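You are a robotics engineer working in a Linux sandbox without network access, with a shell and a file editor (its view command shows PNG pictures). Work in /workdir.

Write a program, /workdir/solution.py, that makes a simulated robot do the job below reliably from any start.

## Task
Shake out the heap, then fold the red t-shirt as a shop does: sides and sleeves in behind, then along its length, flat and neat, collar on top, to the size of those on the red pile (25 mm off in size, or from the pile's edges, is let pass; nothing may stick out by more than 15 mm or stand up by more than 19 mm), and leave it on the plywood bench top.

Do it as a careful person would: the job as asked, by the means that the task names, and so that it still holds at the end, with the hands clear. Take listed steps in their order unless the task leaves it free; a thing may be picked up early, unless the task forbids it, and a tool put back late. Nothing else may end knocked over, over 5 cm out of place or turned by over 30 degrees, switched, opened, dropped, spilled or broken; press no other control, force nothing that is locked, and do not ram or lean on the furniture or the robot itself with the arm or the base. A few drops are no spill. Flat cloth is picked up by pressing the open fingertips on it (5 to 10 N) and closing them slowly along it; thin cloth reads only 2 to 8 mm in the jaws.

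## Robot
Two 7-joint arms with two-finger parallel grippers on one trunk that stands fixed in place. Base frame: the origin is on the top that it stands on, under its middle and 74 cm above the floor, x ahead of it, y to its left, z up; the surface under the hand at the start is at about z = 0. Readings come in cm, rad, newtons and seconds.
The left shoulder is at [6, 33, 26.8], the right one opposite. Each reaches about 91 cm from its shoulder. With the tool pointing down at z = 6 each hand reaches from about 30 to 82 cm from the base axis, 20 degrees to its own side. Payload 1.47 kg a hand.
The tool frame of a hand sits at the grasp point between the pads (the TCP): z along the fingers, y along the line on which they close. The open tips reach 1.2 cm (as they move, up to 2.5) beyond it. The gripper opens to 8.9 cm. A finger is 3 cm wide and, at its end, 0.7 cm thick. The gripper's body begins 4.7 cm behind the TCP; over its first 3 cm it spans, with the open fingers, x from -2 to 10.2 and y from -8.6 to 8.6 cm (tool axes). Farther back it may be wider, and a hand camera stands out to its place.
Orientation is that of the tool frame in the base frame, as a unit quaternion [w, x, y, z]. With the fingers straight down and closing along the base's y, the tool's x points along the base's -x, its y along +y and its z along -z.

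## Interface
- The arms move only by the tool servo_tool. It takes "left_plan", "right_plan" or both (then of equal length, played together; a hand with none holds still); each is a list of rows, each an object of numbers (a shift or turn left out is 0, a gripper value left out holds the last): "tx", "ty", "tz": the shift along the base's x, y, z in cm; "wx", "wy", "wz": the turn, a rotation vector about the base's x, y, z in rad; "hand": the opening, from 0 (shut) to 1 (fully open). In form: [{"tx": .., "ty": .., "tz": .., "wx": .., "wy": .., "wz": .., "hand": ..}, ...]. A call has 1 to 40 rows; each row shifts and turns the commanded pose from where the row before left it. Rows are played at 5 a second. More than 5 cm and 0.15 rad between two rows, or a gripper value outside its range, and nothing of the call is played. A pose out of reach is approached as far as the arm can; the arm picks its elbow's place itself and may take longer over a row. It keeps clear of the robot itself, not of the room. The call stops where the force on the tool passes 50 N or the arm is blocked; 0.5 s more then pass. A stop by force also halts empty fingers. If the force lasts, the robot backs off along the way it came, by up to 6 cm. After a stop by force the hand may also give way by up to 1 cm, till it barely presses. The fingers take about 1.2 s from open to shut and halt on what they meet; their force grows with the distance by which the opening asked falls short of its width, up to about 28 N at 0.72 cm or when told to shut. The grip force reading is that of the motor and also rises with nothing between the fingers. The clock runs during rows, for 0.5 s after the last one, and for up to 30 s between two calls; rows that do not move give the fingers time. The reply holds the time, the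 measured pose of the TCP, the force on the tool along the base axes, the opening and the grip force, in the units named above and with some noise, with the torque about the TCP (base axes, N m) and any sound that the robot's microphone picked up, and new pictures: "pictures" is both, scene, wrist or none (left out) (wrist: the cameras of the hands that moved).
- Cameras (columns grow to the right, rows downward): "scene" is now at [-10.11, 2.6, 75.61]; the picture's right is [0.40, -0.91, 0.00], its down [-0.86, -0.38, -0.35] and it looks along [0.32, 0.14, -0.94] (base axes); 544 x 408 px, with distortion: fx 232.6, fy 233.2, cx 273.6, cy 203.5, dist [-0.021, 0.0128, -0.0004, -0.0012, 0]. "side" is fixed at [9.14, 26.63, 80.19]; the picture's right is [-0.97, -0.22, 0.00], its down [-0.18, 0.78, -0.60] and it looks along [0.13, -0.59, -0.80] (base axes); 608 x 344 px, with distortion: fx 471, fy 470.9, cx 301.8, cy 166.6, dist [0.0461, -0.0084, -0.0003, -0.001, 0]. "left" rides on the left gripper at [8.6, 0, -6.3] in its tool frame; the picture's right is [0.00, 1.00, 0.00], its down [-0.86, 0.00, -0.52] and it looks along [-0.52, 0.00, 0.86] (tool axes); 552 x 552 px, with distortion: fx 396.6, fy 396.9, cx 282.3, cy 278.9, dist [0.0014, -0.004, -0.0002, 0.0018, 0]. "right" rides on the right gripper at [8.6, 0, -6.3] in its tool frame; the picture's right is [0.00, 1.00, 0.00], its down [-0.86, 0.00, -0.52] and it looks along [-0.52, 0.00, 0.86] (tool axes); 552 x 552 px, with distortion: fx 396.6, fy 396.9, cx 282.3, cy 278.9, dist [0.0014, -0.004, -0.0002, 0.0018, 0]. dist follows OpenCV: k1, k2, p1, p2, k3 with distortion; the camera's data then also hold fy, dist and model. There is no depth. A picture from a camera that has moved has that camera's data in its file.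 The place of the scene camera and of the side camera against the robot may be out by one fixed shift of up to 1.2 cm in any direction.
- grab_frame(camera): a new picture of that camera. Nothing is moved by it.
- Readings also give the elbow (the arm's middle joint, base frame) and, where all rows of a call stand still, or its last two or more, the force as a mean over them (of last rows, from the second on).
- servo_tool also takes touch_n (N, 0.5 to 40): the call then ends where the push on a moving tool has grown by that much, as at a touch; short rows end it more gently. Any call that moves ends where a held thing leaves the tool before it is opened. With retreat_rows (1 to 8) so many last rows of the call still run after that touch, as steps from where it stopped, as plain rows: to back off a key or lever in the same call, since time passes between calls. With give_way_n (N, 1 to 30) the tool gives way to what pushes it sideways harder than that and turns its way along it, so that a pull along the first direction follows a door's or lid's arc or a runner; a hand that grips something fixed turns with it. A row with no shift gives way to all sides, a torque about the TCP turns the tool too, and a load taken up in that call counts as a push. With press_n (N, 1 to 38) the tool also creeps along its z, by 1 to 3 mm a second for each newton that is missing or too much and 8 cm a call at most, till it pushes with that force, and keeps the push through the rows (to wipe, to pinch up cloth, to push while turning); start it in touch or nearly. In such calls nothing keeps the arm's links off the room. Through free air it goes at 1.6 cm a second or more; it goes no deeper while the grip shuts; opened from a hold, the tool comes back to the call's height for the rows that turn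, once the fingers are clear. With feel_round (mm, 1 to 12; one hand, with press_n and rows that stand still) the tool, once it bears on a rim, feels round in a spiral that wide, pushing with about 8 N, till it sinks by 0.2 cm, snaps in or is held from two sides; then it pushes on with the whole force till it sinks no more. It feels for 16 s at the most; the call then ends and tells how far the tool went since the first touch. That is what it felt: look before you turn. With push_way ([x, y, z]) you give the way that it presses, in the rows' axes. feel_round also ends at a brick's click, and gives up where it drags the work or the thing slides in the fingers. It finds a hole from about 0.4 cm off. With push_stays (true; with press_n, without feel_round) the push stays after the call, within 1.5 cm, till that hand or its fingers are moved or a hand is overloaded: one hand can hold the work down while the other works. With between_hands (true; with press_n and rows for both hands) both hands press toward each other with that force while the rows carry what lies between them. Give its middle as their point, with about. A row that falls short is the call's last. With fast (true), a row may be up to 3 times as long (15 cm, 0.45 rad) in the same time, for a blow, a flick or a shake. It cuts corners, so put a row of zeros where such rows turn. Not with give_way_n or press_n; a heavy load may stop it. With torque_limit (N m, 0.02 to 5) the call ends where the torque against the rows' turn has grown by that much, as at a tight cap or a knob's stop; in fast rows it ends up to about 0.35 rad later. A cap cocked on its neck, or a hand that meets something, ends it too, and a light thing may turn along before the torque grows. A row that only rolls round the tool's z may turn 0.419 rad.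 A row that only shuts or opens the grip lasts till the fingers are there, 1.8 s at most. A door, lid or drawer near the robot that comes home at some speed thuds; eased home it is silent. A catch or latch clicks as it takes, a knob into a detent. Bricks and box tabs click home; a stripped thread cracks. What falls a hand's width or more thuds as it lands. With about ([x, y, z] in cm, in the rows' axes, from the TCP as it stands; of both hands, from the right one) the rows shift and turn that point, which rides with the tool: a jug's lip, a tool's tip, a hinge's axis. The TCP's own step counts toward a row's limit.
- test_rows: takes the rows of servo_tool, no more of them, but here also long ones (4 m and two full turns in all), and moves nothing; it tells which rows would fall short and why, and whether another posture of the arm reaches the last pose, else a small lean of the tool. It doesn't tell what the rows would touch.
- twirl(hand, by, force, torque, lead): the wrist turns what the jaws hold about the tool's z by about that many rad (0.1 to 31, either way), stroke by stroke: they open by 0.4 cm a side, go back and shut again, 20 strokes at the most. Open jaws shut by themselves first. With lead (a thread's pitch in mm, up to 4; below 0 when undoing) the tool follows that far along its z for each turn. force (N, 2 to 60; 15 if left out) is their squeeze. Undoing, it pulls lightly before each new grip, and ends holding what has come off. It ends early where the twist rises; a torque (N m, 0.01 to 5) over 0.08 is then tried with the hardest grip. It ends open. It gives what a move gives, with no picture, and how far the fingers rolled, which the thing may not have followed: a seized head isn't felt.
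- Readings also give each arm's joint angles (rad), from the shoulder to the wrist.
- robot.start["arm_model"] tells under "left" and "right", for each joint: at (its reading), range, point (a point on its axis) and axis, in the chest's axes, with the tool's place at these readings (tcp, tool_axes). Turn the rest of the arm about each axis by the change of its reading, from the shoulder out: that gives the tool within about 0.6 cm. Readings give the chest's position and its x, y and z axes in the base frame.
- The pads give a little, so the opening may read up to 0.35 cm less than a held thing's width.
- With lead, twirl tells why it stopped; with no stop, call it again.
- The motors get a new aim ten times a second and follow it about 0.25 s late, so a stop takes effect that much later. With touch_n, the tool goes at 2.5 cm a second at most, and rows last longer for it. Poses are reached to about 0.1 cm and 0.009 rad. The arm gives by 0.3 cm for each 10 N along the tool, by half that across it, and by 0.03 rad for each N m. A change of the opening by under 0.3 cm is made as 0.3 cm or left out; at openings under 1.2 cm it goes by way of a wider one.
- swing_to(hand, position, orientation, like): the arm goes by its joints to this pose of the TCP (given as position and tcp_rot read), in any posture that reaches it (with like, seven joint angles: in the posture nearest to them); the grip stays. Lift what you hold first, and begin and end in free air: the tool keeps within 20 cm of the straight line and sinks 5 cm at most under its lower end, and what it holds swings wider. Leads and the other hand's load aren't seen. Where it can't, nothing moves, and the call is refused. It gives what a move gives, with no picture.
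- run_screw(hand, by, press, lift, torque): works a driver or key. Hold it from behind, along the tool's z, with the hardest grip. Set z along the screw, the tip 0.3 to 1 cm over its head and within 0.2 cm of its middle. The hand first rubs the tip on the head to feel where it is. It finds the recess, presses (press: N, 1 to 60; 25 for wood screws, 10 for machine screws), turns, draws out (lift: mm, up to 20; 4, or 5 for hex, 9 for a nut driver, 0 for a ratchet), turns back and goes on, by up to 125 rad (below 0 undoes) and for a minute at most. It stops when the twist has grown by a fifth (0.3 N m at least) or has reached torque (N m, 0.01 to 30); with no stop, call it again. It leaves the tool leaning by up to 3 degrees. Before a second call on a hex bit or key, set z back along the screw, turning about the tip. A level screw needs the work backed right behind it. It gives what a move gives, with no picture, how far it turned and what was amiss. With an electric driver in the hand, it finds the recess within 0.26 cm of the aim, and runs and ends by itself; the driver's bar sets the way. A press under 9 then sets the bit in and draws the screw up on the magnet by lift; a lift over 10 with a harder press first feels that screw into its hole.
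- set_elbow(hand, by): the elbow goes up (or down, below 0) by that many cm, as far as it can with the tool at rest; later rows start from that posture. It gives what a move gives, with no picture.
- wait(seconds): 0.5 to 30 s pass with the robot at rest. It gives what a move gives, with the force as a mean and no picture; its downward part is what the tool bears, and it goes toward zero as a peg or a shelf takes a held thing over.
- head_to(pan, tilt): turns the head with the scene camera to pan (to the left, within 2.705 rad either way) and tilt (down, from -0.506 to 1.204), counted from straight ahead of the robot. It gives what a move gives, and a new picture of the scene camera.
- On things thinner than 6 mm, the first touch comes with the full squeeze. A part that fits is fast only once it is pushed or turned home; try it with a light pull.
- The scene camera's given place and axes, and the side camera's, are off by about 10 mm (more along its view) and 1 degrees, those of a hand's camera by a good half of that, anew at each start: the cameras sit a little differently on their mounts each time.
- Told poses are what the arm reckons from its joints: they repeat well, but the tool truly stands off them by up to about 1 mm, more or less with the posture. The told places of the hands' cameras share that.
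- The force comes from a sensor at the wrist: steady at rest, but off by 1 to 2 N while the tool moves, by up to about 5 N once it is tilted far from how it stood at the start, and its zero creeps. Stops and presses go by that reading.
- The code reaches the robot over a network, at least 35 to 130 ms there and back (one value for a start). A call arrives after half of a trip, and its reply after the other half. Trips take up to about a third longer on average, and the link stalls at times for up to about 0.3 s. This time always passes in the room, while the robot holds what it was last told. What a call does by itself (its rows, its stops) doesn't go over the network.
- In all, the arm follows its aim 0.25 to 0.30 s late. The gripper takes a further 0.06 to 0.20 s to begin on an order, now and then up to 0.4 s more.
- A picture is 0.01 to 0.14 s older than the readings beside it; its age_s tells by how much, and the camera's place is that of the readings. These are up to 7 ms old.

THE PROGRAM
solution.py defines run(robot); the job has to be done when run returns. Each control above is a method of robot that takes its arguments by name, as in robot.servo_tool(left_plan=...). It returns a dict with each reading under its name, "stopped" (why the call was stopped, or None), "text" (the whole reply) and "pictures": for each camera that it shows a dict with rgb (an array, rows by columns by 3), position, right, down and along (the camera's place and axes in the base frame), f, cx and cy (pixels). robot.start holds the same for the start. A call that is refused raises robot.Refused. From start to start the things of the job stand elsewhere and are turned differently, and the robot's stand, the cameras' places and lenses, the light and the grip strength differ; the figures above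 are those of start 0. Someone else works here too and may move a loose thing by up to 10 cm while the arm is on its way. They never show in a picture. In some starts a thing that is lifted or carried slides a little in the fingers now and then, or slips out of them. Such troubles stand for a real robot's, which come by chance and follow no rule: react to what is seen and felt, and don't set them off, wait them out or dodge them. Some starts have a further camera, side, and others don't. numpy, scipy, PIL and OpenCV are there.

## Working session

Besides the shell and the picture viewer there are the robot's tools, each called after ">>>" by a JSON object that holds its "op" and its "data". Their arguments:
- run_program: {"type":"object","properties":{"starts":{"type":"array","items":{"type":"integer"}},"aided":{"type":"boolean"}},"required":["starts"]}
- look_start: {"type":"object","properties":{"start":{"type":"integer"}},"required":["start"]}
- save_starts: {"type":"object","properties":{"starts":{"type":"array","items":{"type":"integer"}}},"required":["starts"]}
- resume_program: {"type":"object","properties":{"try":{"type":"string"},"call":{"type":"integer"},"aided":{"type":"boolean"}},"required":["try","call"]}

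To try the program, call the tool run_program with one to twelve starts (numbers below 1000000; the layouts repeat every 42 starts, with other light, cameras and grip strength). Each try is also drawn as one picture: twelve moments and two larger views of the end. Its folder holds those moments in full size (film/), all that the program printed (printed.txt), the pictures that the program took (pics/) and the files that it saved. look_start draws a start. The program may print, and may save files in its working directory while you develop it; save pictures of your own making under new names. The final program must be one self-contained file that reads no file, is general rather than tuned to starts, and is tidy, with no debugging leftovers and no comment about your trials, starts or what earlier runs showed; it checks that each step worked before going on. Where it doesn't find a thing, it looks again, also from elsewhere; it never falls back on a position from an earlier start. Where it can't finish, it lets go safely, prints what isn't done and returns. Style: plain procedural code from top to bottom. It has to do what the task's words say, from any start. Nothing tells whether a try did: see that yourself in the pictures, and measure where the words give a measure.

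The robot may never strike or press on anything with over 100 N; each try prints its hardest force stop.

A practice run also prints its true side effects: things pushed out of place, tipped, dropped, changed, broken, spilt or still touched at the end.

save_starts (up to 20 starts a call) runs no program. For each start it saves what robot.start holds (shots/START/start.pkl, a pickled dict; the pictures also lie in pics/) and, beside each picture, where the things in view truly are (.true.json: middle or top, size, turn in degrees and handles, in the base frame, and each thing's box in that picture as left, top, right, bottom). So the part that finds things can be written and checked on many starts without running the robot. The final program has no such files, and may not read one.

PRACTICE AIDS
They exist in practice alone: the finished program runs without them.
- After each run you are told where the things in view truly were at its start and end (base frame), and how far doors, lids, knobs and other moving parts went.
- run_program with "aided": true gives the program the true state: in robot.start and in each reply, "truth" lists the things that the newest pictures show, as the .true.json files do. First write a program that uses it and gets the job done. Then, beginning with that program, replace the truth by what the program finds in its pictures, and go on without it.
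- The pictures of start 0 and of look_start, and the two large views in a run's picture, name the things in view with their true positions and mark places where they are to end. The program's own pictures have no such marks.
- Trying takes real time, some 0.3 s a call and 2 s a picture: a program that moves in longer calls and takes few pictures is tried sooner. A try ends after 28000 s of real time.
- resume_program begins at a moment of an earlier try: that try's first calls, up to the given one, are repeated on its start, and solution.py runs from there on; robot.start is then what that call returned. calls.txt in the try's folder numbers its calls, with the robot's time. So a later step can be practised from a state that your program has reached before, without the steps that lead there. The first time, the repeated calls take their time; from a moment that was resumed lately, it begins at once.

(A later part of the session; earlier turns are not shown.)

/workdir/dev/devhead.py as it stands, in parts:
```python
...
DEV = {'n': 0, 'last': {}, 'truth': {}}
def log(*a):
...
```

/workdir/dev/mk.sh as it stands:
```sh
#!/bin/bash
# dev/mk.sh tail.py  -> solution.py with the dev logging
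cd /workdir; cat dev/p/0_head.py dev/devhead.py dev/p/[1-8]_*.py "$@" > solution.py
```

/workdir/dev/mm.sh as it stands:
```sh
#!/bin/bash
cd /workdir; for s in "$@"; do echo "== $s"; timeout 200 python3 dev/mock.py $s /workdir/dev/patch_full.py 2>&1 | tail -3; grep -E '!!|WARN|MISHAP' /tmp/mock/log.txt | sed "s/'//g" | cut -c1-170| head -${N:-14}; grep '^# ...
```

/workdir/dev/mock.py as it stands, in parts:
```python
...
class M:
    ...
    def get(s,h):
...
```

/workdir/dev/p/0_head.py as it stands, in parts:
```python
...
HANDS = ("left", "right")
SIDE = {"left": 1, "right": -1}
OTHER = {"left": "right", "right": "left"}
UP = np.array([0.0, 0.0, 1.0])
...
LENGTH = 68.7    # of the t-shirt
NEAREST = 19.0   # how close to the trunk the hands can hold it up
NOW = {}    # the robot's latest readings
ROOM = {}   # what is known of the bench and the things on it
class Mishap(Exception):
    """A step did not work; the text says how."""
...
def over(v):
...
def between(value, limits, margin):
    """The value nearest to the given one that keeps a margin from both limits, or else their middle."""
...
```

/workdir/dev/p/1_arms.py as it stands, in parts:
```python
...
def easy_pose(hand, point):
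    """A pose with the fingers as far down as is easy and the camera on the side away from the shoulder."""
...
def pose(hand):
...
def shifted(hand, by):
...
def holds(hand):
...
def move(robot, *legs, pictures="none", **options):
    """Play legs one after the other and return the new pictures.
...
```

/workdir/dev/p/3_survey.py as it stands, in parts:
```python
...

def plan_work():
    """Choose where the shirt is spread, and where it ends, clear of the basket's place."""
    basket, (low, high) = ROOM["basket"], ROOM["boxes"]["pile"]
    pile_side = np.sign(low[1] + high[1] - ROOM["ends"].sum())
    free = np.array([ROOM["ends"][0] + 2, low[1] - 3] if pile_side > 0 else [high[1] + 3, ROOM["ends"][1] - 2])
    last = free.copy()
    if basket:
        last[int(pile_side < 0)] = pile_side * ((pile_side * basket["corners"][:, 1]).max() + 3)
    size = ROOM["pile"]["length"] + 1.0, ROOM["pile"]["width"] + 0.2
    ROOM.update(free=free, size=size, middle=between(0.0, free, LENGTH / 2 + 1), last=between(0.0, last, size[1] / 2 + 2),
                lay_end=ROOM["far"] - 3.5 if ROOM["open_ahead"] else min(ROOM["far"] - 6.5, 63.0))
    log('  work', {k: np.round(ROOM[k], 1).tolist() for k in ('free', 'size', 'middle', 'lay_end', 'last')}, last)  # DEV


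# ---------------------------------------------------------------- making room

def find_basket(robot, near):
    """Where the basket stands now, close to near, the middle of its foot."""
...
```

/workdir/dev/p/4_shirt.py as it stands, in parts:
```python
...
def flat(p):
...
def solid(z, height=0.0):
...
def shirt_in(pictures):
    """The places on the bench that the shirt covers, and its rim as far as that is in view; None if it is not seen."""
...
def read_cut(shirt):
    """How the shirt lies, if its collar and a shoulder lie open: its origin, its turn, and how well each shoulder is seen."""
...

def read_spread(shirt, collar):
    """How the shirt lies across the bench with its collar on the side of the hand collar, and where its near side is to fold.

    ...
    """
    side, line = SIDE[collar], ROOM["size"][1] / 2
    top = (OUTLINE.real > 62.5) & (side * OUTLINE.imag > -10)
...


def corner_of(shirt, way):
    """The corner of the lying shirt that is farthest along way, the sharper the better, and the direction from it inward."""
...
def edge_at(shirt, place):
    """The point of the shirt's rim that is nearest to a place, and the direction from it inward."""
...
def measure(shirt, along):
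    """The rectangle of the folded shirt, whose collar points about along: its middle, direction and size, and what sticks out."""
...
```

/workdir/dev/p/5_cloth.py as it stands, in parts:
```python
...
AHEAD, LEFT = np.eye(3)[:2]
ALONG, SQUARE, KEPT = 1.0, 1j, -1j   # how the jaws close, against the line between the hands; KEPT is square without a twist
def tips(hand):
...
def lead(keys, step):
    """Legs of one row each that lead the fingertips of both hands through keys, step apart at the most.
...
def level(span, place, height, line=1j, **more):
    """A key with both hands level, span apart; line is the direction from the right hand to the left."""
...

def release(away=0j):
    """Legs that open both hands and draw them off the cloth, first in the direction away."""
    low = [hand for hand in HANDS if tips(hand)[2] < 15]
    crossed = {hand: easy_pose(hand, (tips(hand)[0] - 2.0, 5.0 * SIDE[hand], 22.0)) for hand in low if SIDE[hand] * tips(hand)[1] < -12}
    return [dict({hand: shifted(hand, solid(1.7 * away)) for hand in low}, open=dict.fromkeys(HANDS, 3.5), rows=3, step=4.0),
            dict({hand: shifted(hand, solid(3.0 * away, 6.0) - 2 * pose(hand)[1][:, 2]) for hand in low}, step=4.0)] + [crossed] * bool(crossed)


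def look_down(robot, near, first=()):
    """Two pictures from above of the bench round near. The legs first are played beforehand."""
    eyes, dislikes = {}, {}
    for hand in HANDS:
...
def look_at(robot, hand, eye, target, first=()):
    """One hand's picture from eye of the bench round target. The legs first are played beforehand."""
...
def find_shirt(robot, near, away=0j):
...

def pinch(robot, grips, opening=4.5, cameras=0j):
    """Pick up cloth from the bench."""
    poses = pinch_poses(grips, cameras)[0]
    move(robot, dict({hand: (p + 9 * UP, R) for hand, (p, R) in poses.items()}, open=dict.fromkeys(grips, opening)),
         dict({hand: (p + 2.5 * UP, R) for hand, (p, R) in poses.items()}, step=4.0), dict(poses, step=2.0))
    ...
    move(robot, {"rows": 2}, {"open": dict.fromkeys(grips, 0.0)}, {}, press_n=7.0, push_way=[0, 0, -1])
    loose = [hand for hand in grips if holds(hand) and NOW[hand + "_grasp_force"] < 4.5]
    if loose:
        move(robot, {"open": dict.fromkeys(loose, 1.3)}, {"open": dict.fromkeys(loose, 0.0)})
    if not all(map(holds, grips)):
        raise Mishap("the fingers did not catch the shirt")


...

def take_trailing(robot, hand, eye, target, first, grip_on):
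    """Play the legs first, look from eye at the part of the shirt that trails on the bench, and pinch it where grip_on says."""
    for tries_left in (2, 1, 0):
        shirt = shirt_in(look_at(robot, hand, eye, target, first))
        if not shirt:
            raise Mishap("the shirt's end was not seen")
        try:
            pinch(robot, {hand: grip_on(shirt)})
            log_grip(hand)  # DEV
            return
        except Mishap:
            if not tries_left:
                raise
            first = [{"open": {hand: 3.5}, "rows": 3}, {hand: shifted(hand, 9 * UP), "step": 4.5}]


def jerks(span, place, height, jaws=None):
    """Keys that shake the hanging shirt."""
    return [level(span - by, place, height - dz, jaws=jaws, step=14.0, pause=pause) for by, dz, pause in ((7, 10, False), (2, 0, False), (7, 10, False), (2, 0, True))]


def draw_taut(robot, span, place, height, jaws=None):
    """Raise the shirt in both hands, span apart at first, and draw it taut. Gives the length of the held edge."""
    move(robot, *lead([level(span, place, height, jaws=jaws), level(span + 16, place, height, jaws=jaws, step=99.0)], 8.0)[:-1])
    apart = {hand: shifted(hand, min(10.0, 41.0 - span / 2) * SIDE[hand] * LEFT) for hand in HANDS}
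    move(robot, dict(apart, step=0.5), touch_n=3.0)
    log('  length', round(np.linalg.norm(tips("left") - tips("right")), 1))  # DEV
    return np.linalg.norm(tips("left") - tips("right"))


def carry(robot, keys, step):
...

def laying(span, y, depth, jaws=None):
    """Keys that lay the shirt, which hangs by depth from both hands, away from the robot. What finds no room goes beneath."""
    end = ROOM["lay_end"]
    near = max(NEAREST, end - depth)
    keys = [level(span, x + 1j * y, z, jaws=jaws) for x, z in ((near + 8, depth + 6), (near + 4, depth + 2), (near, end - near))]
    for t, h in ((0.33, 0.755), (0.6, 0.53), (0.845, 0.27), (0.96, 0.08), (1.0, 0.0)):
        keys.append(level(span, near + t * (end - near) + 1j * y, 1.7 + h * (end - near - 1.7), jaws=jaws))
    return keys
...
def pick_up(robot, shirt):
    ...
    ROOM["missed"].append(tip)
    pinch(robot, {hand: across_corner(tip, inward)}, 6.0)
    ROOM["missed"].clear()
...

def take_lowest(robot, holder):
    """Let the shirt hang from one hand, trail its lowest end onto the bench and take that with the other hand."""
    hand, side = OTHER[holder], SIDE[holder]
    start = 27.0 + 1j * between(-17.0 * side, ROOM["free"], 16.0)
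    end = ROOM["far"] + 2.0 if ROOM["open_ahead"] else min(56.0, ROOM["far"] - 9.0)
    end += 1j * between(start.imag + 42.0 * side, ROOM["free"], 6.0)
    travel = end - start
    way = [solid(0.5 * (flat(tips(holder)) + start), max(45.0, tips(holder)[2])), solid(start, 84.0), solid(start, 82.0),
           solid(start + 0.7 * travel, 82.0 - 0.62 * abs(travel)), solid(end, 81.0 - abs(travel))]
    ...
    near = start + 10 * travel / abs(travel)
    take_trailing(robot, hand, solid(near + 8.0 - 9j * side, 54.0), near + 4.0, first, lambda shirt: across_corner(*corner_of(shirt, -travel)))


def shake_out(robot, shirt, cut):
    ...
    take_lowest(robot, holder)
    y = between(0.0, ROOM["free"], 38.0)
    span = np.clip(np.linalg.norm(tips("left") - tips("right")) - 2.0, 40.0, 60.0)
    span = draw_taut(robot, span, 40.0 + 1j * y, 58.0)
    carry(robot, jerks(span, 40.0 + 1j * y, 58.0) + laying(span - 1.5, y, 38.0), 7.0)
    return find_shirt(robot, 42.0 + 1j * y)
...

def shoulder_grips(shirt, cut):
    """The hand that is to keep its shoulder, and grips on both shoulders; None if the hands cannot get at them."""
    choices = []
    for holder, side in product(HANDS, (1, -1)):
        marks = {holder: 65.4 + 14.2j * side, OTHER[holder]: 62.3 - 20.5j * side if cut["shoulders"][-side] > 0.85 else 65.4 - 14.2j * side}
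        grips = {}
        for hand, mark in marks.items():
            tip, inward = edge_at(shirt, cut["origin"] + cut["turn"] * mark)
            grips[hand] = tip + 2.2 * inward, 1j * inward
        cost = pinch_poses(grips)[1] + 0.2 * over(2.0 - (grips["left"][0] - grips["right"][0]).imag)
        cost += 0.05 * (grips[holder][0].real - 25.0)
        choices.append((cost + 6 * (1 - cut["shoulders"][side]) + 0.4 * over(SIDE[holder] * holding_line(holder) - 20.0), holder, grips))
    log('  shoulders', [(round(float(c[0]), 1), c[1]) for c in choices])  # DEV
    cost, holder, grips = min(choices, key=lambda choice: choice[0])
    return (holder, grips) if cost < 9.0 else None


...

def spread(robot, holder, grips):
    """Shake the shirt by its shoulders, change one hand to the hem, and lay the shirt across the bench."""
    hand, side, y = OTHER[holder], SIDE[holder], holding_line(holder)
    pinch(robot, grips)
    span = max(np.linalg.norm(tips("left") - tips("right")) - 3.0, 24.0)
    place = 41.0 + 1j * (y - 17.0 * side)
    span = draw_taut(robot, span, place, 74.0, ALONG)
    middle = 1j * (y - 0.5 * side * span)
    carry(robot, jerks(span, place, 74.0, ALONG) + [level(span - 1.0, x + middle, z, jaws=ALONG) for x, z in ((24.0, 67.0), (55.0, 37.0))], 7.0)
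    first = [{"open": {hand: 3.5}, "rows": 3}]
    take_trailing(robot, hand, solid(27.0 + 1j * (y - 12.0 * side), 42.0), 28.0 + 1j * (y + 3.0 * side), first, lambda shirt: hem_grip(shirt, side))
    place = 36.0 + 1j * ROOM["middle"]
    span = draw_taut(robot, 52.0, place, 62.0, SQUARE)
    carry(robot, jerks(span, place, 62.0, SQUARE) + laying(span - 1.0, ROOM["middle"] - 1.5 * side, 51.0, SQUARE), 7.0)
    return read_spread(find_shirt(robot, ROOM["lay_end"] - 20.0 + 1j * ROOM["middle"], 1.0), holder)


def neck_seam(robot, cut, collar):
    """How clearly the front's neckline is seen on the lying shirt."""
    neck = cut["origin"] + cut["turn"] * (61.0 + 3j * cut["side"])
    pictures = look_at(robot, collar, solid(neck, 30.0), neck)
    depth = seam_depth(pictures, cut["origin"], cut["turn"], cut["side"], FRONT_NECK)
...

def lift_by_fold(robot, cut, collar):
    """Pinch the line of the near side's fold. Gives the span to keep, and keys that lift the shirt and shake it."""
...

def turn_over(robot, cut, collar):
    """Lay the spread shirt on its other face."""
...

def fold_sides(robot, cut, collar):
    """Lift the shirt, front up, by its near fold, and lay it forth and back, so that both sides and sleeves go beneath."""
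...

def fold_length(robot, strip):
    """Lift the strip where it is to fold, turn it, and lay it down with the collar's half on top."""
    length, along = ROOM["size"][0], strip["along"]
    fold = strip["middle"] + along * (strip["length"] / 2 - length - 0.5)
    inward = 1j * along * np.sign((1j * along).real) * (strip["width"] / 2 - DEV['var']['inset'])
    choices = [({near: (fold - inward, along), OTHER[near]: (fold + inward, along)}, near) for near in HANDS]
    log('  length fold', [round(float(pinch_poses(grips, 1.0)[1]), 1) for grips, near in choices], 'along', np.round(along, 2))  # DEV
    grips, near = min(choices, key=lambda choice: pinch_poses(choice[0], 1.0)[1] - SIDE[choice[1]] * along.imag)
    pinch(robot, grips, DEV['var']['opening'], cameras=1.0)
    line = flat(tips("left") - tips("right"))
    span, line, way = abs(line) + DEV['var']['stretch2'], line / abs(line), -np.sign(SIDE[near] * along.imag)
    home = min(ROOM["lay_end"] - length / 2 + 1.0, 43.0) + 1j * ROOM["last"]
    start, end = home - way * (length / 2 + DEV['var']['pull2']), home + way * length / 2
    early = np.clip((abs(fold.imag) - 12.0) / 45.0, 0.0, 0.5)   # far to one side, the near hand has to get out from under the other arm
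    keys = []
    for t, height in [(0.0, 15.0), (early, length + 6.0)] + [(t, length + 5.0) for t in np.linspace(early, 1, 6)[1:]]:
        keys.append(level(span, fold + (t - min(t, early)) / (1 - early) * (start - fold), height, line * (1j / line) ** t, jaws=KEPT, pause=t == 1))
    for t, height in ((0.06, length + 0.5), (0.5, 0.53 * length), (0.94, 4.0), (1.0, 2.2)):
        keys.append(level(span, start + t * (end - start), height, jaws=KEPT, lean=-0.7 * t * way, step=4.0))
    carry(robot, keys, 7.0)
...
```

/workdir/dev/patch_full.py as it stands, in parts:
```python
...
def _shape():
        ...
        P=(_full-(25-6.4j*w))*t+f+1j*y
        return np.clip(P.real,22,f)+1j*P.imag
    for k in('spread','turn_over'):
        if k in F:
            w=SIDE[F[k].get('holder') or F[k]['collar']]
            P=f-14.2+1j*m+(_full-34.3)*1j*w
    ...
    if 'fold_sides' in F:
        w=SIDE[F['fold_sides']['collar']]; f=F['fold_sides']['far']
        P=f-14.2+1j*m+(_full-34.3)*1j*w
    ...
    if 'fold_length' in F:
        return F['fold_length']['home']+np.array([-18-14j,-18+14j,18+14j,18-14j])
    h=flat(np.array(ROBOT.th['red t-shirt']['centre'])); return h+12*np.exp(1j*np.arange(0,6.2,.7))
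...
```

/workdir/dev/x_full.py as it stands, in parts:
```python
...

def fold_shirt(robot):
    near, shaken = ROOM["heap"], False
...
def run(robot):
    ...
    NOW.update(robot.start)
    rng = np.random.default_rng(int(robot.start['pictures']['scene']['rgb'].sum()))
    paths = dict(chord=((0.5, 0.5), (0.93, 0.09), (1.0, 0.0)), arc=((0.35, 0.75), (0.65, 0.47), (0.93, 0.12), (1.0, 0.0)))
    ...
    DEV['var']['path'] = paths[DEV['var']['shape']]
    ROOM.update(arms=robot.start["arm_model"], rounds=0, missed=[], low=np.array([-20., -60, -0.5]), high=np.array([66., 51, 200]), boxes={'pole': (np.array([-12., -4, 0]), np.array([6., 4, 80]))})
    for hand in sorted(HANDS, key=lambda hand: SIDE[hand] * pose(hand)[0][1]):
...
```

```bash
cd /workdir; cp -r dev/p dev/p_016; cp dev/x_full.py dev/p_016/x_full.txt; python3 - <<'EOF'
import re
def sub(path, old, new):
    s=open(path).read()
    assert s.count(old)==1, (path, old, s.count(old))
    open(path,'w').write(s.replace(old,new))
def fn(path, name, new):
    s=open(path).read()
    m=re.search(r'^def '+name+r'\(.*?(?=^\n\n(?:def |# ---)|\Z)', s, re.S|re.M)
    assert m, name
    open(path,'w').write(s[:m.start()]+new.strip('\n')+'\n'+s[m.end():])
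open('dev/ed.py','w').write('''import re
def sub(path, old, new):
    s=open(path).read()
    assert s.count(old)==1, (path, old, s.count(old))
    open(path,'w').write(s.replace(old,new))
def fn(path, name, new):
    s=open(path).read()
    m=re.search(r'^def '+name+r'\\(.*?(?=^\\n\\n(?:def |# ---)|\\Z)', s, re.S|re.M)
    assert m, name
    open(path,'w').write(s[:m.start()]+new.strip('\\n')+'\\n'+s[m.end():])
C='/workdir/dev/p/5_cloth.py'; S='/workdir/dev/p/3_survey.py'; R='/workdir/dev/p/4_shirt.py'; A='/workdir/dev/p/1_arms.py'; X='/workdir/dev/x_full.py'; E='/workdir/dev/p/2_eyes.py'; H='/workdir/dev/p/0_head.py'; P='/workdir/dev/patch_full.py'
''')
exec(open('dev/ed.py').read())

sub(C,'''    loose = [hand for hand in grips if holds(hand) and NOW[hand + "_grasp_force"] < 4.5]
    if loose:
        move(robot, {"open": dict.fromkeys(loose, 1.3)}, {"open": dict.fromkeys(loose, 0.0)})
''','')
fn(C,'take_trailing','''
def take_trailing(robot, hand, eye, target, first, grip_on):
    """Play the legs first, look from eye at the part of the shirt that trails on the bench, and pinch it where grip_on says."""
    for _ in range(3):
        shirt, first = shirt_in(look_at(robot, hand, eye, target, first)), []
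        if not shirt:
            eye, target = eye + 8 * UP, 0.6 * target + 0.4 * flat(tips(OTHER[hand]))
            continue
        try:
            pinch(robot, {hand: grip_on(shirt)})
            log_grip(hand)  # DEV
            return
        except Mishap as mishap:
            print("Trying again:", mishap)
            first = [{"open": {hand: 3.5}, "rows": 3}, {hand: shifted(hand, 9 * UP), "step": 4.5}]
    raise Mishap("the shirt's end was not caught")
''')
fn(C,'draw_taut','''
def draw_taut(robot, span, place, height, jaws=None):
    """Raise the shirt in both hands, span apart at first, and draw it taut. Gives the length of the held edge."""
    move(robot, *lead([level(span, place, height, jaws=jaws), level(span + 16, place, height, jaws=jaws, step=99.0)], 8.0)[:-1])
    apart = {hand: shifted(hand, min(19.5, 41.0 - span / 2) * SIDE[hand] * LEFT) for hand in HANDS}
    move(robot, dict(apart, step=0.5), touch_n=3.0)
    log('  length', round(np.linalg.norm(tips("left") - tips("right")), 1))  # DEV
    return np.linalg.norm(tips("left") - tips("right"))
''')
fn(C,'laying','''
def laying(span, y, depth, jaws=None):
    """Keys that swing the shirt, which hangs by depth from both hands, toward the robot, and then lay it away from there."""
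    end, height = ROOM["lay_end"], depth + 3.0
    stops = [(42.5, height, True), (NEAREST + 3.0, height, False), (end - 4.0, 5.0, False), (end, 1.7, False)]
    return [level(span, x + 1j * y, z, jaws=jaws, pause=pause) for x, z, pause in stops]
''')
sub(C,'''solid(start, 84.0), solid(start, 82.0),''','''solid(start, 88.0), solid(start, 81.0), solid(start, 86.0), solid(start, 82.0),''')
sub(C,'''    """Let the shirt hang from one hand, trail its lowest end onto the bench and take that with the other hand."""''',
'''    """Let the shirt hang from one hand, trail its lowest end onto the bench and take that with the other hand.

    Gives about how much cloth there is between the hands.
    """''')
sub(C,'''across_corner(*corner_of(shirt, -travel)))
''','''across_corner(*corner_of(shirt, -travel)))
    return abs(end - flat(tips(hand))) + tips(holder)[2]
''')
sub(C,'''    take_lowest(robot, holder)
    y = between(0.0, ROOM["free"], 38.0)
    span = np.clip(np.linalg.norm(tips("left") - tips("right")) - 2.0, 40.0, 60.0)
    span = draw_taut(robot, span, 40.0 + 1j * y, 58.0)
    carry(robot, jerks(span, 40.0 + 1j * y, 58.0) + laying(span - 1.5, y, 38.0), 7.0)
    return find_shirt(robot, 42.0 + 1j * y)''','''    y = between(0.0, ROOM["free"], 38.0)
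    span = draw_taut(robot, np.clip(take_lowest(robot, holder) - 16.0, 43.0, 60.0), 42.5 + 1j * y, 58.0)
    carry(robot, jerks(span, 42.5 + 1j * y, 58.0) + laying(span - 1.5, y, 46.0), 7.0)
    return find_shirt(robot, ROOM["lay_end"] - 24.0 + 1j * y)''')
fn(C,'jerks','''
def jerks(span, place, height, jaws=None):
    """Keys that shake the hanging shirt."""
    return [level(span - by, place, height - drop, jaws=jaws, step=14.0) for by, drop in ((7, 10), (2, 0)) * 2]
''')
fn(C,'shoulder_grips','''
def shoulder_grips(shirt, cut):
    """Grips on both shoulders, or None if the hands cannot get at them."""
    holder, choices = ROOM["collar"], []
    for side, mark in product((1, -1), (65.4 - 14.2j, 62.3 - 20.5j)):
        marks = {holder: 65.4 + 14.2j * side, OTHER[holder]: mark.real + 1j * side * mark.imag}
        grips = {}
        for hand in HANDS:
            tip, inward = edge_at(shirt, cut["origin"] + cut["turn"] * marks[hand])
            grips[hand] = tip + 2.2 * inward, 1j * inward
        cost = pinch_poses(grips)[1] + 0.2 * over(2.0 - (grips["left"][0] - grips["right"][0]).imag)
        choices.append((cost + 0.15 * (abs(mark.imag) - 14.2) * np.sign(0.85 - cut["shoulders"][-side]), grips))
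    log('  shoulders', [(round(float(c[0]), 1), 0) for c in choices], cut['shoulders'])  # DEV
    cost, grips = min(choices, key=lambda choice: choice[0])
    return grips if cost < 9.0 else None
''')
sub(C,'''def spread(robot, holder, grips):''','''def spread(robot, grips):''')
sub(C,'''    hand, side, y = OTHER[holder], SIDE[holder], holding_line(holder)
    pinch(robot, grips)
    span = max(np.linalg.norm(tips("left") - tips("right")) - 3.0, 24.0)
''','''    holder = ROOM["collar"]
    hand, side, y = OTHER[holder], SIDE[holder], holding_line(holder)
    pinch(robot, grips)
    span = np.linalg.norm(tips("left") - tips("right")) - 3.0
''')
sub(C,'''carry(robot, jerks(span, place, 74.0, ALONG) + [level''','''carry(robot, jerks(span, place, 74.0, ALONG) + [level(span - 1.0, place, 74.0, jaws=ALONG, pause=True)] + [level''')
sub(C,'''    place = 36.0 + 1j * ROOM["middle"]
''','''    place = 40.0 + 1j * ROOM["middle"]
''')
sub(C,'''laying(span - 1.0, ROOM["middle"] - 1.5 * side, 51.0, SQUARE), 7.0)
    return read_spread(find_shirt(robot, ROOM["lay_end"] - 20.0 + 1j * ROOM["middle"], 1.0), holder)''','''laying(span - 1.0, ROOM["middle"] - 1.5 * side, 48.0, SQUARE), 7.0)
    return read_spread(find_shirt(robot, ROOM["lay_end"] - 24.0 + 1j * ROOM["middle"], 1.0))''')
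sub(C,'def neck_seam(robot, cut, collar):','def neck_seam(robot, cut):')
sub(C,'look_at(robot, collar, solid(neck, 30.0), neck)','look_at(robot, ROOM["collar"], solid(neck, 30.0), neck)')
fn(C,'lift_by_fold','''
def lift_by_fold(robot, cut):
    """Pinch the line of the near side's fold. Gives the span to keep, where across the bench, and keys that lift the shirt and shake it."""
    collar = ROOM["collar"]
    inward = -1j * SIDE[collar] * cut["turn"]
    pinch(robot, {collar: (cut["shoulder"], inward), OTHER[collar]: (cut["hem"], inward)})
    span, y = abs(flat(tips("left") - tips("right"))) + DEV['var']['stretch'], ROOM["middle"] - 1.5 * SIDE[collar]
    rising = [level(span - 1.5, 33.0 + 1j * y, 25.0, jaws=KEPT), level(span, 36.0 + 1j * y, 63.0, jaws=KEPT)]
    return span, y, rising + jerks(span + 2.0, 36.0 + 1j * y, 63.0, KEPT)
''')
fn(C,'turn_over','''
def turn_over(robot, cut):
    """Lay the spread shirt on its other face."""
    span, y, keys = lift_by_fold(robot, cut)
    carry(robot, keys + laying(span, y, 48.0, KEPT), 7.0)
    return read_spread(find_shirt(robot, ROOM["lay_end"] - 24.0 + 1j * ROOM["middle"], 1.0))
''')
fn(C,'fold_sides','''
def fold_sides(robot, cut):
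    """Lift the shirt, front up, by its near fold, and lay it forth and back, so that both sides and sleeves go beneath."""
    span, y, keys = lift_by_fold(robot, cut)
    width, far = ROOM["size"][1], min(ROOM["lay_end"] - 1.0, 57.0) + 1j * y
    height = width + DEV['var']['more']
    keys += [level(span, far - 22.0, 60.0, jaws=KEPT, pause=True), level(span, far - 22.0, 52.0, jaws=KEPT), level(span, far, height, jaws=KEPT, step=5.0, pause=True)]
    for t, h in ((0.35, 0.75), (0.65, 0.47), (0.93, 0.12), (1.0, 0.0)):
        keys.append(level(span, far - t * (height + 0.3), 1.7 + h * (height - 1.7), jaws=KEPT, lean=0.6 * t, step=4.0))
    carry(robot, keys, 7.0)
    strip = measure(find_shirt(robot, far - 12.0, -1.0), 1j * SIDE[ROOM["collar"]])
    if abs(strip["width"] - width) > 5.0 or abs(strip["length"] - LENGTH) > 6.0:
        raise Mishap("the sides did not fold in neatly")
    return strip
''')
fn(C,'fold_length','''
def fold_length(robot, strip):
    """Lift the strip a little where it is to fold, and draw that fold on over the hem, so that the hem's half rolls in beneath."""
    length, along, side = ROOM["size"][0], strip["along"], SIDE[ROOM["collar"]]
    fold = strip["middle"] + along * (strip["length"] / 2 - length + 0.5)
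    roll, height = 2 * (strip["length"] - length) + DEV['var']['extra'], DEV['var']['height']
    start = fold + along * min(height - 3.0, 44.0 - side * fold.imag)
    travel = side * (start.imag - between(start.imag - side * (roll - height), ROOM["last"], 0.0))
    height = np.clip(roll - travel, height, 31.0)
    near = HANDS[int(start.imag - side * travel / 2 > 0)]
    outward = -1j * side * along * (strip["width"] / 2 - DEV['var']['inset'])
    log('  length fold', near, np.round([fold, start], 1), round(travel, 1), round(height, 1))  # DEV
    pinch(robot, {near: (fold - outward, along), OTHER[near]: (fold + outward, along)}, DEV['var']['opening'], cameras=1.0)
    line = flat(tips("left") - tips("right"))
    span, line = abs(line) + DEV['var']['stretch2'], line / abs(line)
    stops = [(0.0, height, 0.0), (travel - height, height, 0.0), (travel - 4.0, 4.5, 0.5), (travel, 2.4, 0.6)]
    carry(robot, [level(span, start - by * along, z, line, jaws=KEPT, lean=lean * along, pause=by == 0) for by, z, lean in stops], 4.0)
    return measure(find_shirt(robot, start - (travel - length / 2) * along, -0.6 * along), along)
''')
sub(R,'def read_spread(shirt, collar):','def read_spread(shirt):')
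sub(R,'"""How the shirt lies across the bench with its collar on the side of the hand collar, and where its near side is to fold.','"""How the shirt lies across the bench, and where its near side is to fold.')
sub(R,'side, line = SIDE[collar], ROOM["size"][1] / 2','side, line = SIDE[ROOM["collar"]], ROOM["size"][1] / 2')
fn(S,'plan_work','''
def plan_work():
    """Choose where the shirt is spread, the hand on the collar's side, and between which limits the last fold is to end.

    The folded shirt ends where its hem lay, next to the pile and clear of the basket's place.
    """
    basket, (low, high) = ROOM["basket"], ROOM["boxes"]["pile"]
    side = np.sign(ROOM["ends"].sum() - low[1] - high[1])
    first, last = (high[1] + 3, ROOM["ends"][1] - 2) if side > 0 else (low[1] - 3, ROOM["ends"][0] + 2)
    size = ROOM["pile"]["length"] + 1.0, ROOM["pile"]["width"] + 0.2
    clear = side * (side * basket["corners"][:, 1]).min() if basket else last
    ROOM.update(free=sorted([first, last]), size=size, collar=HANDS[int(side < 0)],
                middle=between(0.0, sorted([first + 3 * side, last]), LENGTH / 2 + 1),
                last=np.array([first + side, clear - side * (size[0] + 3)])[::int(side)],
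                lay_end=ROOM["far"] - 3.5 if ROOM["open_ahead"] else min(ROOM["far"] - 9.0, 63.0))
    log('  work', {k: np.round(ROOM[k], 1).tolist() for k in ('free', 'size', 'middle', 'lay_end', 'last')})  # DEV
''')
fn(X,'fold_shirt','''
def draw_lots():
    rng = DEV['rng']
    DEV['var'] = dict(stretch=float(rng.choice([2.0, 3.0])), more=-2.0, height=float(rng.choice([15.0, 20.0, 26.0])), extra=float(rng.choice([5.0, 9.0])),
                      inset=float(rng.choice([2.2, 3.5])), opening=float(rng.choice([3.6, 4.5])), stretch2=float(rng.choice([0.3, 1.0])))
    log(DEV['var'])


def fold_shirt(robot):
    near, shaken = ROOM["heap"], False
    for _ in range(8):
        try:
            if _time.time() - DEV['r0'] > 2700: break  # DEV
            draw_lots()  # DEV
            put_down(robot)
            shirt, grips = find_shirt(robot, near), None
            near = 42.0 + 1j * ROOM["middle"]
            for _ in range(4):
                cut = read_cut(shirt) if shaken else None
                grips = cut and shoulder_grips(shirt, cut)
                if grips:
                    break
                if _time.time() - DEV['r0'] > 2500: return None  # DEV
                shirt, shaken = shake_out(robot, shirt, cut), True
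            else:
                raise Mishap("the shoulders were not found")
            cut = spread(robot, grips)
            if neck_seam(robot, cut) < 2.0:
                cut = turn_over(robot, cut)
                neck_seam(robot, cut)
            return fold_length(robot, fold_sides(robot, cut))
        except Mishap as mishap:
            log('MISHAP', mishap)  # DEV
            print("Starting again:", mishap)
''')
s=open(X).read()
a=s.index("    rng = np.random.default_rng"); b=s.index("    ROOM.update(arms=")
s=s[:a]+"    DEV['rng'] = np.random.default_rng(int(robot.start['pictures']['scene']['rgb'].sum()))\n"+s[b:]
open(X,'w').write(s)
sub(P,"w=SIDE[F[k].get('holder') or F[k]['collar']]","w=SIDE[ROOM['collar']]")
sub(P,"w=SIDE[F['fold_sides']['collar']]; f=F['fold_sides']['far']","w=SIDE[ROOM['collar']]; f=F['fold_sides']['far'].real")
sub(P,"return F['fold_length']['home']+np.array([-18-14j,-18+14j,18+14j,18-14j])","c=F['fold_length']; return c['start']-(c['travel']-18)*c['along']+1j*np.array([-18-14j,-18+14j,18+14j,18-14j])")
sub(P,"return np.clip(P.real,22,f)+1j*P.imag\n    for k","return np.clip(P.real,12,f)+1j*P.imag\n    for k")
EOF
export OPENBLAS_NUM_THREADS=1; dev/mk.sh dev/x_full.py; W=1 N=12 dev/mm.sh 1 19 6 23 17
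```

```text
== 1
  !! {left farwall: (0.0, 5), right farwall: (0.0, 5)} of 13
#53 [    9 cpu 9.4] 129.2 13rows look_down<find_shirt<spread  WARN {l walls: 0.5, r walls: 0.5} 
  !! {left farwall: (0.0, 5), right farwall: (0.0, 5)} of 15
#59 [   10 cpu 10.5] 147.0 15rows look_down<find_shirt<turn_over  WARN {r walls: 0.5} 
#63 [   11 cpu 11.4] 158.0 21rows carry<fold_sides<fold_shirt  WARN {l short: 2.7} 
  !! {arms: (0.8, 5)} of 20
#72 [   12 cpu 12.7] 182.5 20rows look_down<find_shirt<fold_length  WARN {l clash: 4.2, r clash: 4.2} 
#88 [   13 cpu 13.7] 211.9 3rows    
== 19
  !! {arms: (0.3, 5)} of 21
#70 [   12 cpu 12.1] 176.5 21rows look_down<find_shirt<fold_length  WARN {l clash: 3.8, r clash: 3.8} 
#82 [   13 cpu 12.8] 200.8 20rows carry_basket<move_basket  WARN {l short: 3.2} 
#88 [   13 cpu 13.1] 209.9 2rows    
== 6
  !! {right j7: (0.1, 13)} of 14
  !! {right j7: (0.1, 3)} of 4
#43 [    6 cpu 6.6] 99.2 39rows draw_taut<spread<fold_shirt  WARN {r short: 5.9} 
  !! {arms: (1.1, 9)} of 14
#68 [   11 cpu 10.9] 162.7 14rows pinch<fold_length<fold_shirt  WARN {l clash: 4.8, r clash: 4.8} 
#72 [   11 cpu 11.5] 173.9 13rows look_down<find_shirt<fold_length  WARN {l basket/12: 1.1} 
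#88 [   12 cpu 12.3] 201.3 7rows    
== 23
  !! {right j7: (0.1, 13), right short: (0.4, 13)} of 14
#40 [    6 cpu 6.2] 93.2 14rows pinch<spread<fold_shirt  WARN {r short: 3.9} 
  !! {right short: (0.4, 0), right j7: (0.1, 3)} of 4
#41 [    6 cpu 6.3] 94.6 4rows pinch<spread<fold_shirt  WARN {r short: 3.8} 
#43 [    6 cpu 6.7] 100.0 39rows draw_taut<spread<fold_shirt  WARN {l walls: 1.6, r short: 10.3} 
  !! {arms: (0.6, 6)} of 11
#47 [    7 cpu 7.4] 110.6 11rows pinch<take_trailing<spread  WARN {l clash: 2.6, r clash: 2.6} 
  !! {arms: (0.7, 10)} of 15
#67 [   11 cpu 10.8] 162.0 15rows pinch<fold_length<fold_shirt  WARN {l clash: 4.2, r clash: 4.2} 
#71 [   11 cpu 11.4] 172.8 14rows look_down<find_shirt<fold_length  WARN {l basket/12: 1.8} 
#87 [   12 cpu 12.3] 200.8 7rows    
== 17
#24 [    2 cpu 2.0] 48.3 12rows pinch<pick_up<shake_out  WARN {r walls: 1.2} 
  !! {right farwall: (0.5, 11)} of 12
#43 [    7 cpu 7.1] 102.8 12rows carry<spread<fold_shirt  WARN {l pole/5: 1.0, r walls: 1.0} 
  !! {right farwall: (0.5, 2)} of 12
#44 [    7 cpu 7.2] 105.8 12rows look_at<take_trailing<spread  WARN {r walls: 1.0} 
  !! {left farwall: (1.0, 5), right farwall: (1.0, 5)} of 17
#51 [    8 cpu 8.6] 124.0 17rows look_down<find_shirt<spread  WARN {l walls: 1.5, r walls: 1.5} 
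  !! {left farwall: (1.0, 5), right farwall: (1.0, 5)} of 17
#58 [    9 cpu 9.8] 143.5 17rows look_down<find_shirt<turn_over  WARN {l walls: 1.5, r walls: 1.5} 
  !! {right farwall: (0.3, 9)} of 14
#66 [   11 cpu 11.1] 165.9 14rows pinch<fold_length<fold_shirt  WARN {r walls: 0.8} 
  !! {right farwall: (0.3, 0)} of 4
#87 [   12 cpu 12.8] 208.2 4rows    
```

```bash
cd /workdir; export OPENBLAS_NUM_THREADS=1; ROWS='[40,43,47]' H=r W=1 N=0 dev/mm.sh 23; sed -n '/^#39 /,/^#48 /p' /tmp/mock/log.txt | cut -c1-200 | grep -v yawed | head -60
```

```text
== 23
#87 [   10 cpu 10.7] 200.8 7rows    
#39 [    5 cpu 5.3] 89.8 set_elbow pinch<spread<fold_shirt   
    r [27.07, -51.97, 58.93] F [0.0, 0.0, 0.0] w 3.5/0 q [-0.7, -0.4, -0.1, 1.4, 0.1, 2.0, -0.7] el [0, -29, 56] off 2 tilt 13
   row r [ 28. -50.  54.] fing [ 0.1  0.  -1. ] cam [1.  0.3 0.1] q [-0.6 -0.5 -0.1  1.5  0.1  2.  -0.9] model [-0.7 -0.5  0.   1.5  0.1  2.  -1. ] 55 0.0
   row r [ 29. -47.  50.] fing [ 0.   0.1 -1. ] cam [0.8 0.5 0. ] q [-0.5 -0.5 -0.   1.7  0.   2.  -1.1] model [-0.6 -0.5  0.   1.7  0.   2.  -1.2] 52 0.0
   row r [ 29. -45.  45.] fing [-0.1  0.1 -1. ] cam [ 0.6  0.8 -0. ] q [-0.5 -0.5 -0.   1.9  0.   1.9 -1.3] model [-0.5 -0.5  0.   1.9  0.   1.9 -1.4] 49 0.0
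   row r [ 29. -43.  40.] fing [-0.2  0.1 -1. ] cam [0.4 0.9 0. ] q [-0.4 -0.5 -0.   2.  -0.   1.9 -1.6] model [-0.4 -0.5  0.   2.   0.   1.9 -1.6] 45 0.0
   row r [ 28. -41.  36.] fing [-0.3  0.1 -0.9] cam [0.1 1.  0.1] q [-0.3 -0.5 -0.   2.1 -0.   1.9 -1.8] model [-0.3 -0.5  0.   2.1  0.   1.9 -1.8] 42 0.0
   row r [ 26. -38.  31.] fing [-0.4  0.1 -0.9] cam [-0.1  1.   0.2] q [-0.2 -0.5 -0.   2.3  0.   1.9 -2. ] model [-0.3 -0.5  0.   2.3  0.   1.9 -2. ] 39 0.0
   row r [ 25. -36.  26.] fing [-0.5  0.2 -0.8] cam [-0.3  0.9  0.4] q [-0.1 -0.5 -0.1  2.4  0.   1.8 -2.2] model [-0.2 -0.5  0.   2.4  0.   1.8 -2.2] 35 0.0
   row r [ 22. -34.  22.] fing [-0.6  0.2 -0.8] cam [-0.5  0.7  0.5] q [-0.1 -0.4 -0.1  2.5  0.1  1.7 -2.4] model [-0.2 -0.4  0.   2.5  0.1  1.7 -2.5] 32 0.0
   row r [ 20. -31.  17.] fing [-0.7  0.2 -0.7] cam [-0.6  0.4  0.7] q [ 0.  -0.4 -0.1  2.6  0.1  1.6 -2.7] model [-0.1 -0.4  0.   2.6  0.1  1.7 -2.7] 28 0.0
   row r [ 16. -29.  12.] fing [-0.8  0.2 -0.6] cam [-0.6  0.2  0.8] q [ 0.1 -0.2 -0.1  2.8  0.2  1.5 -3. ] model [-0.  -0.2  0.   2.8  0.2  1.5 -3. ] 25 0.0
   row r [ 16. -29.   9.] fing [-0.8  0.2 -0.6] cam [-0.6  0.2  0.8] q [ 0.1 -0.1 -0.1  2.8  0.2  1.4 -3. ] model [-0.  -0.1  0.   2.8  0.2  1.4 -3. ] 25 0.0
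   row r [ 16. -29.   6.] fing [-0.8  0.2 -0.6] cam [-0.6  0.2  0.8] q [ 0.1 -0.  -0.1  2.8  0.2  1.3 -3. ] model [-0.  -0.   0.   2.8  0.2  1.3 -3.1] 24 0.5
   row r [ 16. -29.   5.] fing [-0.8  0.2 -0.6] cam [-0.6  0.2  0.8] q [ 0.1  0.  -0.1  2.8  0.2  1.2 -3. ] model [-0.   0.   0.   2.8  0.2  1.2 -3.1] 25 1.0
   row r [ 16. -29.   3.] fing [-0.8  0.2 -0.6] cam [-0.6  0.2  0.8] q [ 0.1  0.1 -0.1  2.8  0.2  1.2 -3. ] model [-0.   0.1  0.   2.8  0.2  1.2 -3.1] 25 1.4
  !! {'right j7': (0.1, 13), 'right short': (0.4, 13)} of 14
#40 [    5 cpu 5.5] 93.2 14rows pinch<spread<fold_shirt  WARN {'r short': 3.9} 
    l [38.05, -6.1, 3.11] F [0.0, 0.0, 0.0] w 4.5/0 q [0.6, 0.4, 0.3, 2.1, -0.2, 0.6, -0.2] el [19, 22, 51] off 3 tilt 0
    r [16.37, -29.17, 3.33] F [0.0, 0.0, 0.0] w 4.5/0 q [0.1, 0.1, -0.1, 2.8, 0.2, 1.2, -3.0] el [14, -33, 55] off 0 tilt 52
  !! {'right short': (0.4, 0), 'right j7': (0.1, 3)} of 4
#41 [    5 cpu 5.5] 94.6 4rows pinch<spread<fold_shirt  WARN {'r short': 3.8} 
    l [38.05, -6.1, 3.11] F [0.0, 0.0, 0.0] w 0.4/25 q [0.6, 0.4, 0.3, 2.1, -0.2, 0.6, -0.2] el [19, 22, 51] off 3 tilt 0
    r [16.37, -29.17, 3.33] F [0.0, 0.0, 0.0] w 0.4/25 q [0.0, 0.1, -0.0, 2.8, 0.2, 1.2, -3.0] el [14, -33, 55] off 0 tilt 52
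#42 [    6 cpu 5.9] 98.4 16rows draw_taut<spread<fold_shirt   
    l [38.75, -7.68, 74.49] F [0.0, 0.0, 0.0] w 0.4/25 q [0.7, -0.2, 0.4, 1.4, -1.0, 1.0, 1.0] el [4, 32, 56] off 2 tilt 78
    r [39.47, -39.45, 75.02] F [0.0, 0.0, 0.0] w 0.4/25 q [-0.4, -0.3, -0.4, 1.2, 1.1, 1.8, -1.0] el [2, -34, 56] off 4 tilt 65
   row r [ 39. -40.  75.] fing [ 0.6  0.6 -0.4] cam [0.3 0.3 0.9] q [-0.4 -0.3 -0.4  1.2  1.1  1.8 -1. ] model [-1.  -0.2  0.   1.2  1.3  2.  -1.1] 60 0.0
   row r [ 39. -40.  75.] fing [ 0.6  0.6 -0.4] cam [0.3 0.3 0.9] q [-0.4 -0.3 -0.4  1.2  1.1  1.9 -1. ] model [-1.  -0.2  0.   1.2  1.3  2.  -1.1] 60 0.0
   row r [ 39. -41.  75.] fing [ 0.6  0.6 -0.4] cam [0.3 0.3 0.9] q [-0.4 -0.2 -0.4  1.2  1.1  1.9 -1. ] model [-1.  -0.2  0.   1.2  1.3  2.  -1.1] 60 0.0
   row r [ 39. -41.  75.] fing [ 0.6  0.6 -0.4] cam [0.3 0.3 0.9] q [-0.4 -0.2 -0.5  1.2  1.1  1.9 -1. ] model [-1.  -0.2  0.   1.2  1.3  2.  -1.1] 60 0.0
   row r [ 39. -42.  75.] fing [ 0.6  0.6 -0.4] cam [0.3 0.3 0.9] q [-0.4 -0.2 -0.5  1.2  1.1  1.9 -1.1] model [-1.1 -0.2  0.   1.1  1.3  2.  -1.1] 60 0.0
#43 [    6 cpu 5.9] 100.0 39rows draw_taut<spread<fold_shirt  WARN {'l walls': 1.6, 'r short': 10.3} 
    l [38.75, -5.18, 74.49] F [0.0, 0.0, 0.0] w 0.4/25 q [0.7, -0.3, 0.3, 1.5, -0.9, 1.0, 1.0] el [3, 34, 56] off 3 tilt 78
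    r [39.47, -41.95, 75.02] F [0.0, 0.0, 0.0] w 0.4/25 q [-0.4, -0.2, -0.5, 1.2, 1.1, 1.9, -1.1] el [4, -35, 56] off 3 tilt 65
  length 34.6
#44 [    6 cpu 6.3] 102.4 9rows carry<spread<fold_shirt   
    l [38.73, -5.7, 74.49] F [0.0, 0.0, 0.0] w 0.4/25 q [0.7, -0.3, 0.4, 1.5, -0.9, 1.0, 1.0] el [3, 33, 56] off 3 tilt 78
    r [39.45, -41.47, 75.02] F [0.0, 0.0, 0.0] w 0.4/25 q [-0.4, -0.2, -0.4, 1.2, 1.1, 1.9, -0.5] el [4, -34, 56] off 3 tilt 65
#45 [    6 cpu 6.4] 105.6 13rows carry<spread<fold_shirt   
    l [53.5, -6.0, 38.84] F [0.0, 0.0, 0.0] w 0.4/25 q [0.6, 0.1, 0.2, 1.7, -0.6, 1.0, 1.1] el [12, 27, 55] off 1 tilt 39
    r [55.0, -39.63, 39.39] F [0.0, 0.0, 0.0] w 0.4/25 q [-0.5, 0.1, 0.4, 1.5, -0.0, 1.6, -0.1] el [14, -35, 56] off 1 tilt 0
#46 [    6 cpu 6.4] 107.8 8rows look_at<take_trailing<spread   
    l [21.85, -25.45, 33.09] F [0.0, 0.0, 0.0] w 3.5/0 q [0.8, 0.1, 0.5, 1.8, -0.1, 0.8, 0.6] el [9, 26, 55] off 1 tilt 26
  hem [27.1-48.6j 27. -40.8j  1.  -0.j ]
  !! {'arms': (0.6, 6)} of 11
#47 [    6 cpu 6.5] 110.6 11rows pinch<take_trailing<spread  WARN {'l clash': 2.6, 'r clash': 2.6} 
    l [29.35, -40.99, 3.51] F [0.0, 0.0, 0.0] w 4.5/0 q [1.3, 1.2, 0.1, 0.9, -0.6, 0.8, 1.1] el [13, 5, 33] off 1 tilt 26
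#48 [    6 cpu 6.5] 112.0 4rows pinch<take_trailing<spread   
```

```bash
cd /workdir; python3 - <<'EOF'
exec(open('dev/ed.py').read())
sub(C,'''    move(robot, dict({hand: (p + 9 * UP, R) for hand, (p, R) in poses.items()}, open=dict.fromkeys(grips, opening)),''','''    move(robot, dict({hand: (p + clear * UP, R) for hand, (p, R) in poses.items()}, open=dict.fromkeys(grips, opening)),''')
sub(C,'def pinch(robot, grips, opening=4.5, cameras=0j):\n    """Pick up cloth from the bench."""','def pinch(robot, grips, opening=4.5, cameras=0j, clear=6.0):\n    """Pick up cloth from the bench. The hands come in clear above it."""')
sub(C,'pinch(robot, {hand: across_corner(tip, inward)}, 6.0)','pinch(robot, {hand: across_corner(tip, inward)}, 6.0, clear=10.0)')
sub(C,'def draw_taut(robot, span, place, height, jaws=None):','def draw_taut(robot, span, most, place, height, jaws=None):')
sub(C,'min(19.5, 41.0 - span / 2) * SIDE','min(19.5, (most - span) / 2) * SIDE')
sub(C,'43.0, 60.0), 42.5','43.0, 60.0), 82.0, 42.5')
sub(C,'draw_taut(robot, span, place, 74.0, ALONG)','draw_taut(robot, span, span + 16.0, place, 74.0, ALONG)')
sub(C,'draw_taut(robot, 52.0, place, 62.0, SQUARE)','draw_taut(robot, 52.0, 76.0, place, 62.0, SQUARE)')
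fn(C,'release','''
def release(away=0j):
    """Legs that open both hands and draw them off the cloth, first in the direction away, and then uncross the arms."""
    low = [hand for hand in HANDS if tips(hand)[2] < 15]
    legs = [dict({hand: shifted(hand, solid(1.7 * away)) for hand in low}, open=dict.fromkeys(HANDS, 3.5), rows=3, step=4.0),
            dict({hand: shifted(hand, solid(3.0 * away, 4.0) - 2 * pose(hand)[1][:, 2]) for hand in low}, step=4.0)]
    for hand in low:
        if SIDE[hand] * tips(hand)[1] < -12:
            legs.append({hand: easy_pose(hand, (tips(hand)[0] - 2.0, 5.0 * SIDE[hand], 20.0)), OTHER[hand]: shifted(OTHER[hand], 18 * UP)})
    return legs
''')
EOF
export OPENBLAS_NUM_THREADS=1; dev/mk.sh dev/x_full.py; W=-1 N=12 dev/mm.sh 1 19 6 23 17 15
```

```text
== 1
  !! {left farwall: (0.0, 4), right farwall: (0.0, 4)} of 14
#53 [    8 cpu 8.2] 130.4 14rows look_down<find_shirt<spread  WARN {l walls: 0.5, r walls: 0.5} 
  !! {left farwall: (0.0, 4), right farwall: (0.0, 4)} of 14
#59 [    9 cpu 9.1] 148.2 14rows look_down<find_shirt<turn_over  WARN {r walls: 0.5} 
#63 [   10 cpu 9.9] 159.2 21rows carry<fold_sides<fold_shirt  WARN {l short: 3.0} 
#88 [   12 cpu 11.9] 212.3 3rows    
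== 19
#86 [   11 cpu 10.9] 203.1 2rows    
== 6
#71 [   10 cpu 9.9] 169.9 19rows carry<fold_length<fold_shirt  WARN {l clash: 2.1, r clash: 2.1} 
#73 [   10 cpu 10.1] 174.6 13rows look_down<find_shirt<fold_length  WARN {l basket/12: 1.0} 
#90 [   11 cpu 11.0] 204.7 7rows    
== 23
  !! {arms: (0.0, 6)} of 10
#48 [    6 cpu 6.7] 111.7 10rows pinch<take_trailing<spread  WARN {l clash: 2.0, r clash: 2.0} 
#69 [    9 cpu 9.8] 163.4 14rows pinch<fold_length<fold_shirt  WARN {l clash: 2.3, r clash: 2.3} 
#71 [   10 cpu 10.0] 167.0 8rows carry<fold_length<fold_shirt  WARN {l clash: 2.7, r clash: 2.7} 
#73 [   10 cpu 10.3] 174.0 13rows look_down<find_shirt<fold_length  WARN {l basket/12: 1.9, r basket/12: 1.0} 
  !! {left sidewall: (0.9, 4)} of 6
  !! {left sidewall: (0.4, 0)} of 4
  !! {left sidewall: (0.4, 0)} of 6
  !! {left sidewall: (0.4, 0)} of 4
  !! {left sidewall: (0.6, 3)} of 4
  !! {left sidewall: (0.6, 3)} of 4
  !! {left sidewall: (0.6, 0)} of 5
#89 [   11 cpu 11.0] 201.6 5rows    
== 17
#24 [    1 cpu 1.8] 48.3 12rows pinch<pick_up<shake_out  WARN {r walls: 1.5} 
  !! {right farwall: (0.5, 11)} of 12
#43 [    6 cpu 6.6] 103.8 12rows carry<spread<fold_shirt  WARN {l pole/5: 1.2, r walls: 1.0} 
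  !! {right farwall: (0.5, 2)} of 12
#44 [    6 cpu 6.7] 106.8 12rows look_at<take_trailing<spread  WARN {r walls: 1.0} 
  !! {left farwall: (1.0, 4), right farwall: (1.0, 4)} of 12
#51 [    8 cpu 7.9] 124.0 12rows look_down<find_shirt<spread  WARN {l walls: 1.5, r walls: 1.5} 
  !! {left farwall: (1.0, 4), right farwall: (1.0, 4)} of 16
#57 [    9 cpu 8.8] 141.8 16rows look_down<find_shirt<turn_over  WARN {l walls: 1.5, r walls: 1.5} 
  !! {right farwall: (0.3, 9)} of 13
#65 [   10 cpu 10.0] 164.2 13rows pinch<fold_length<fold_shirt  WARN {r walls: 0.8} 
  !! {right farwall: (0.3, 0)} of 4
#86 [   11 cpu 11.4] 208.1 4rows    
== 15
#43 [    6 cpu 6.5] 103.0 12rows carry<spread<fold_shirt  WARN {l pole/5: 1.8} 
  !! {left farwall: (0.0, 4), right farwall: (0.0, 4)} of 12
#51 [    8 cpu 7.8] 123.2 12rows look_down<find_shirt<spread  WARN {l walls: 0.5, r walls: 0.5} 
  !! {right farwall: (0.0, 4)} of 14
#57 [    8 cpu 8.8] 140.6 14rows look_down<find_shirt<turn_over  WARN {r walls: 0.5} 
#87 [   11 cpu 11.4] 206.8 3rows    
```

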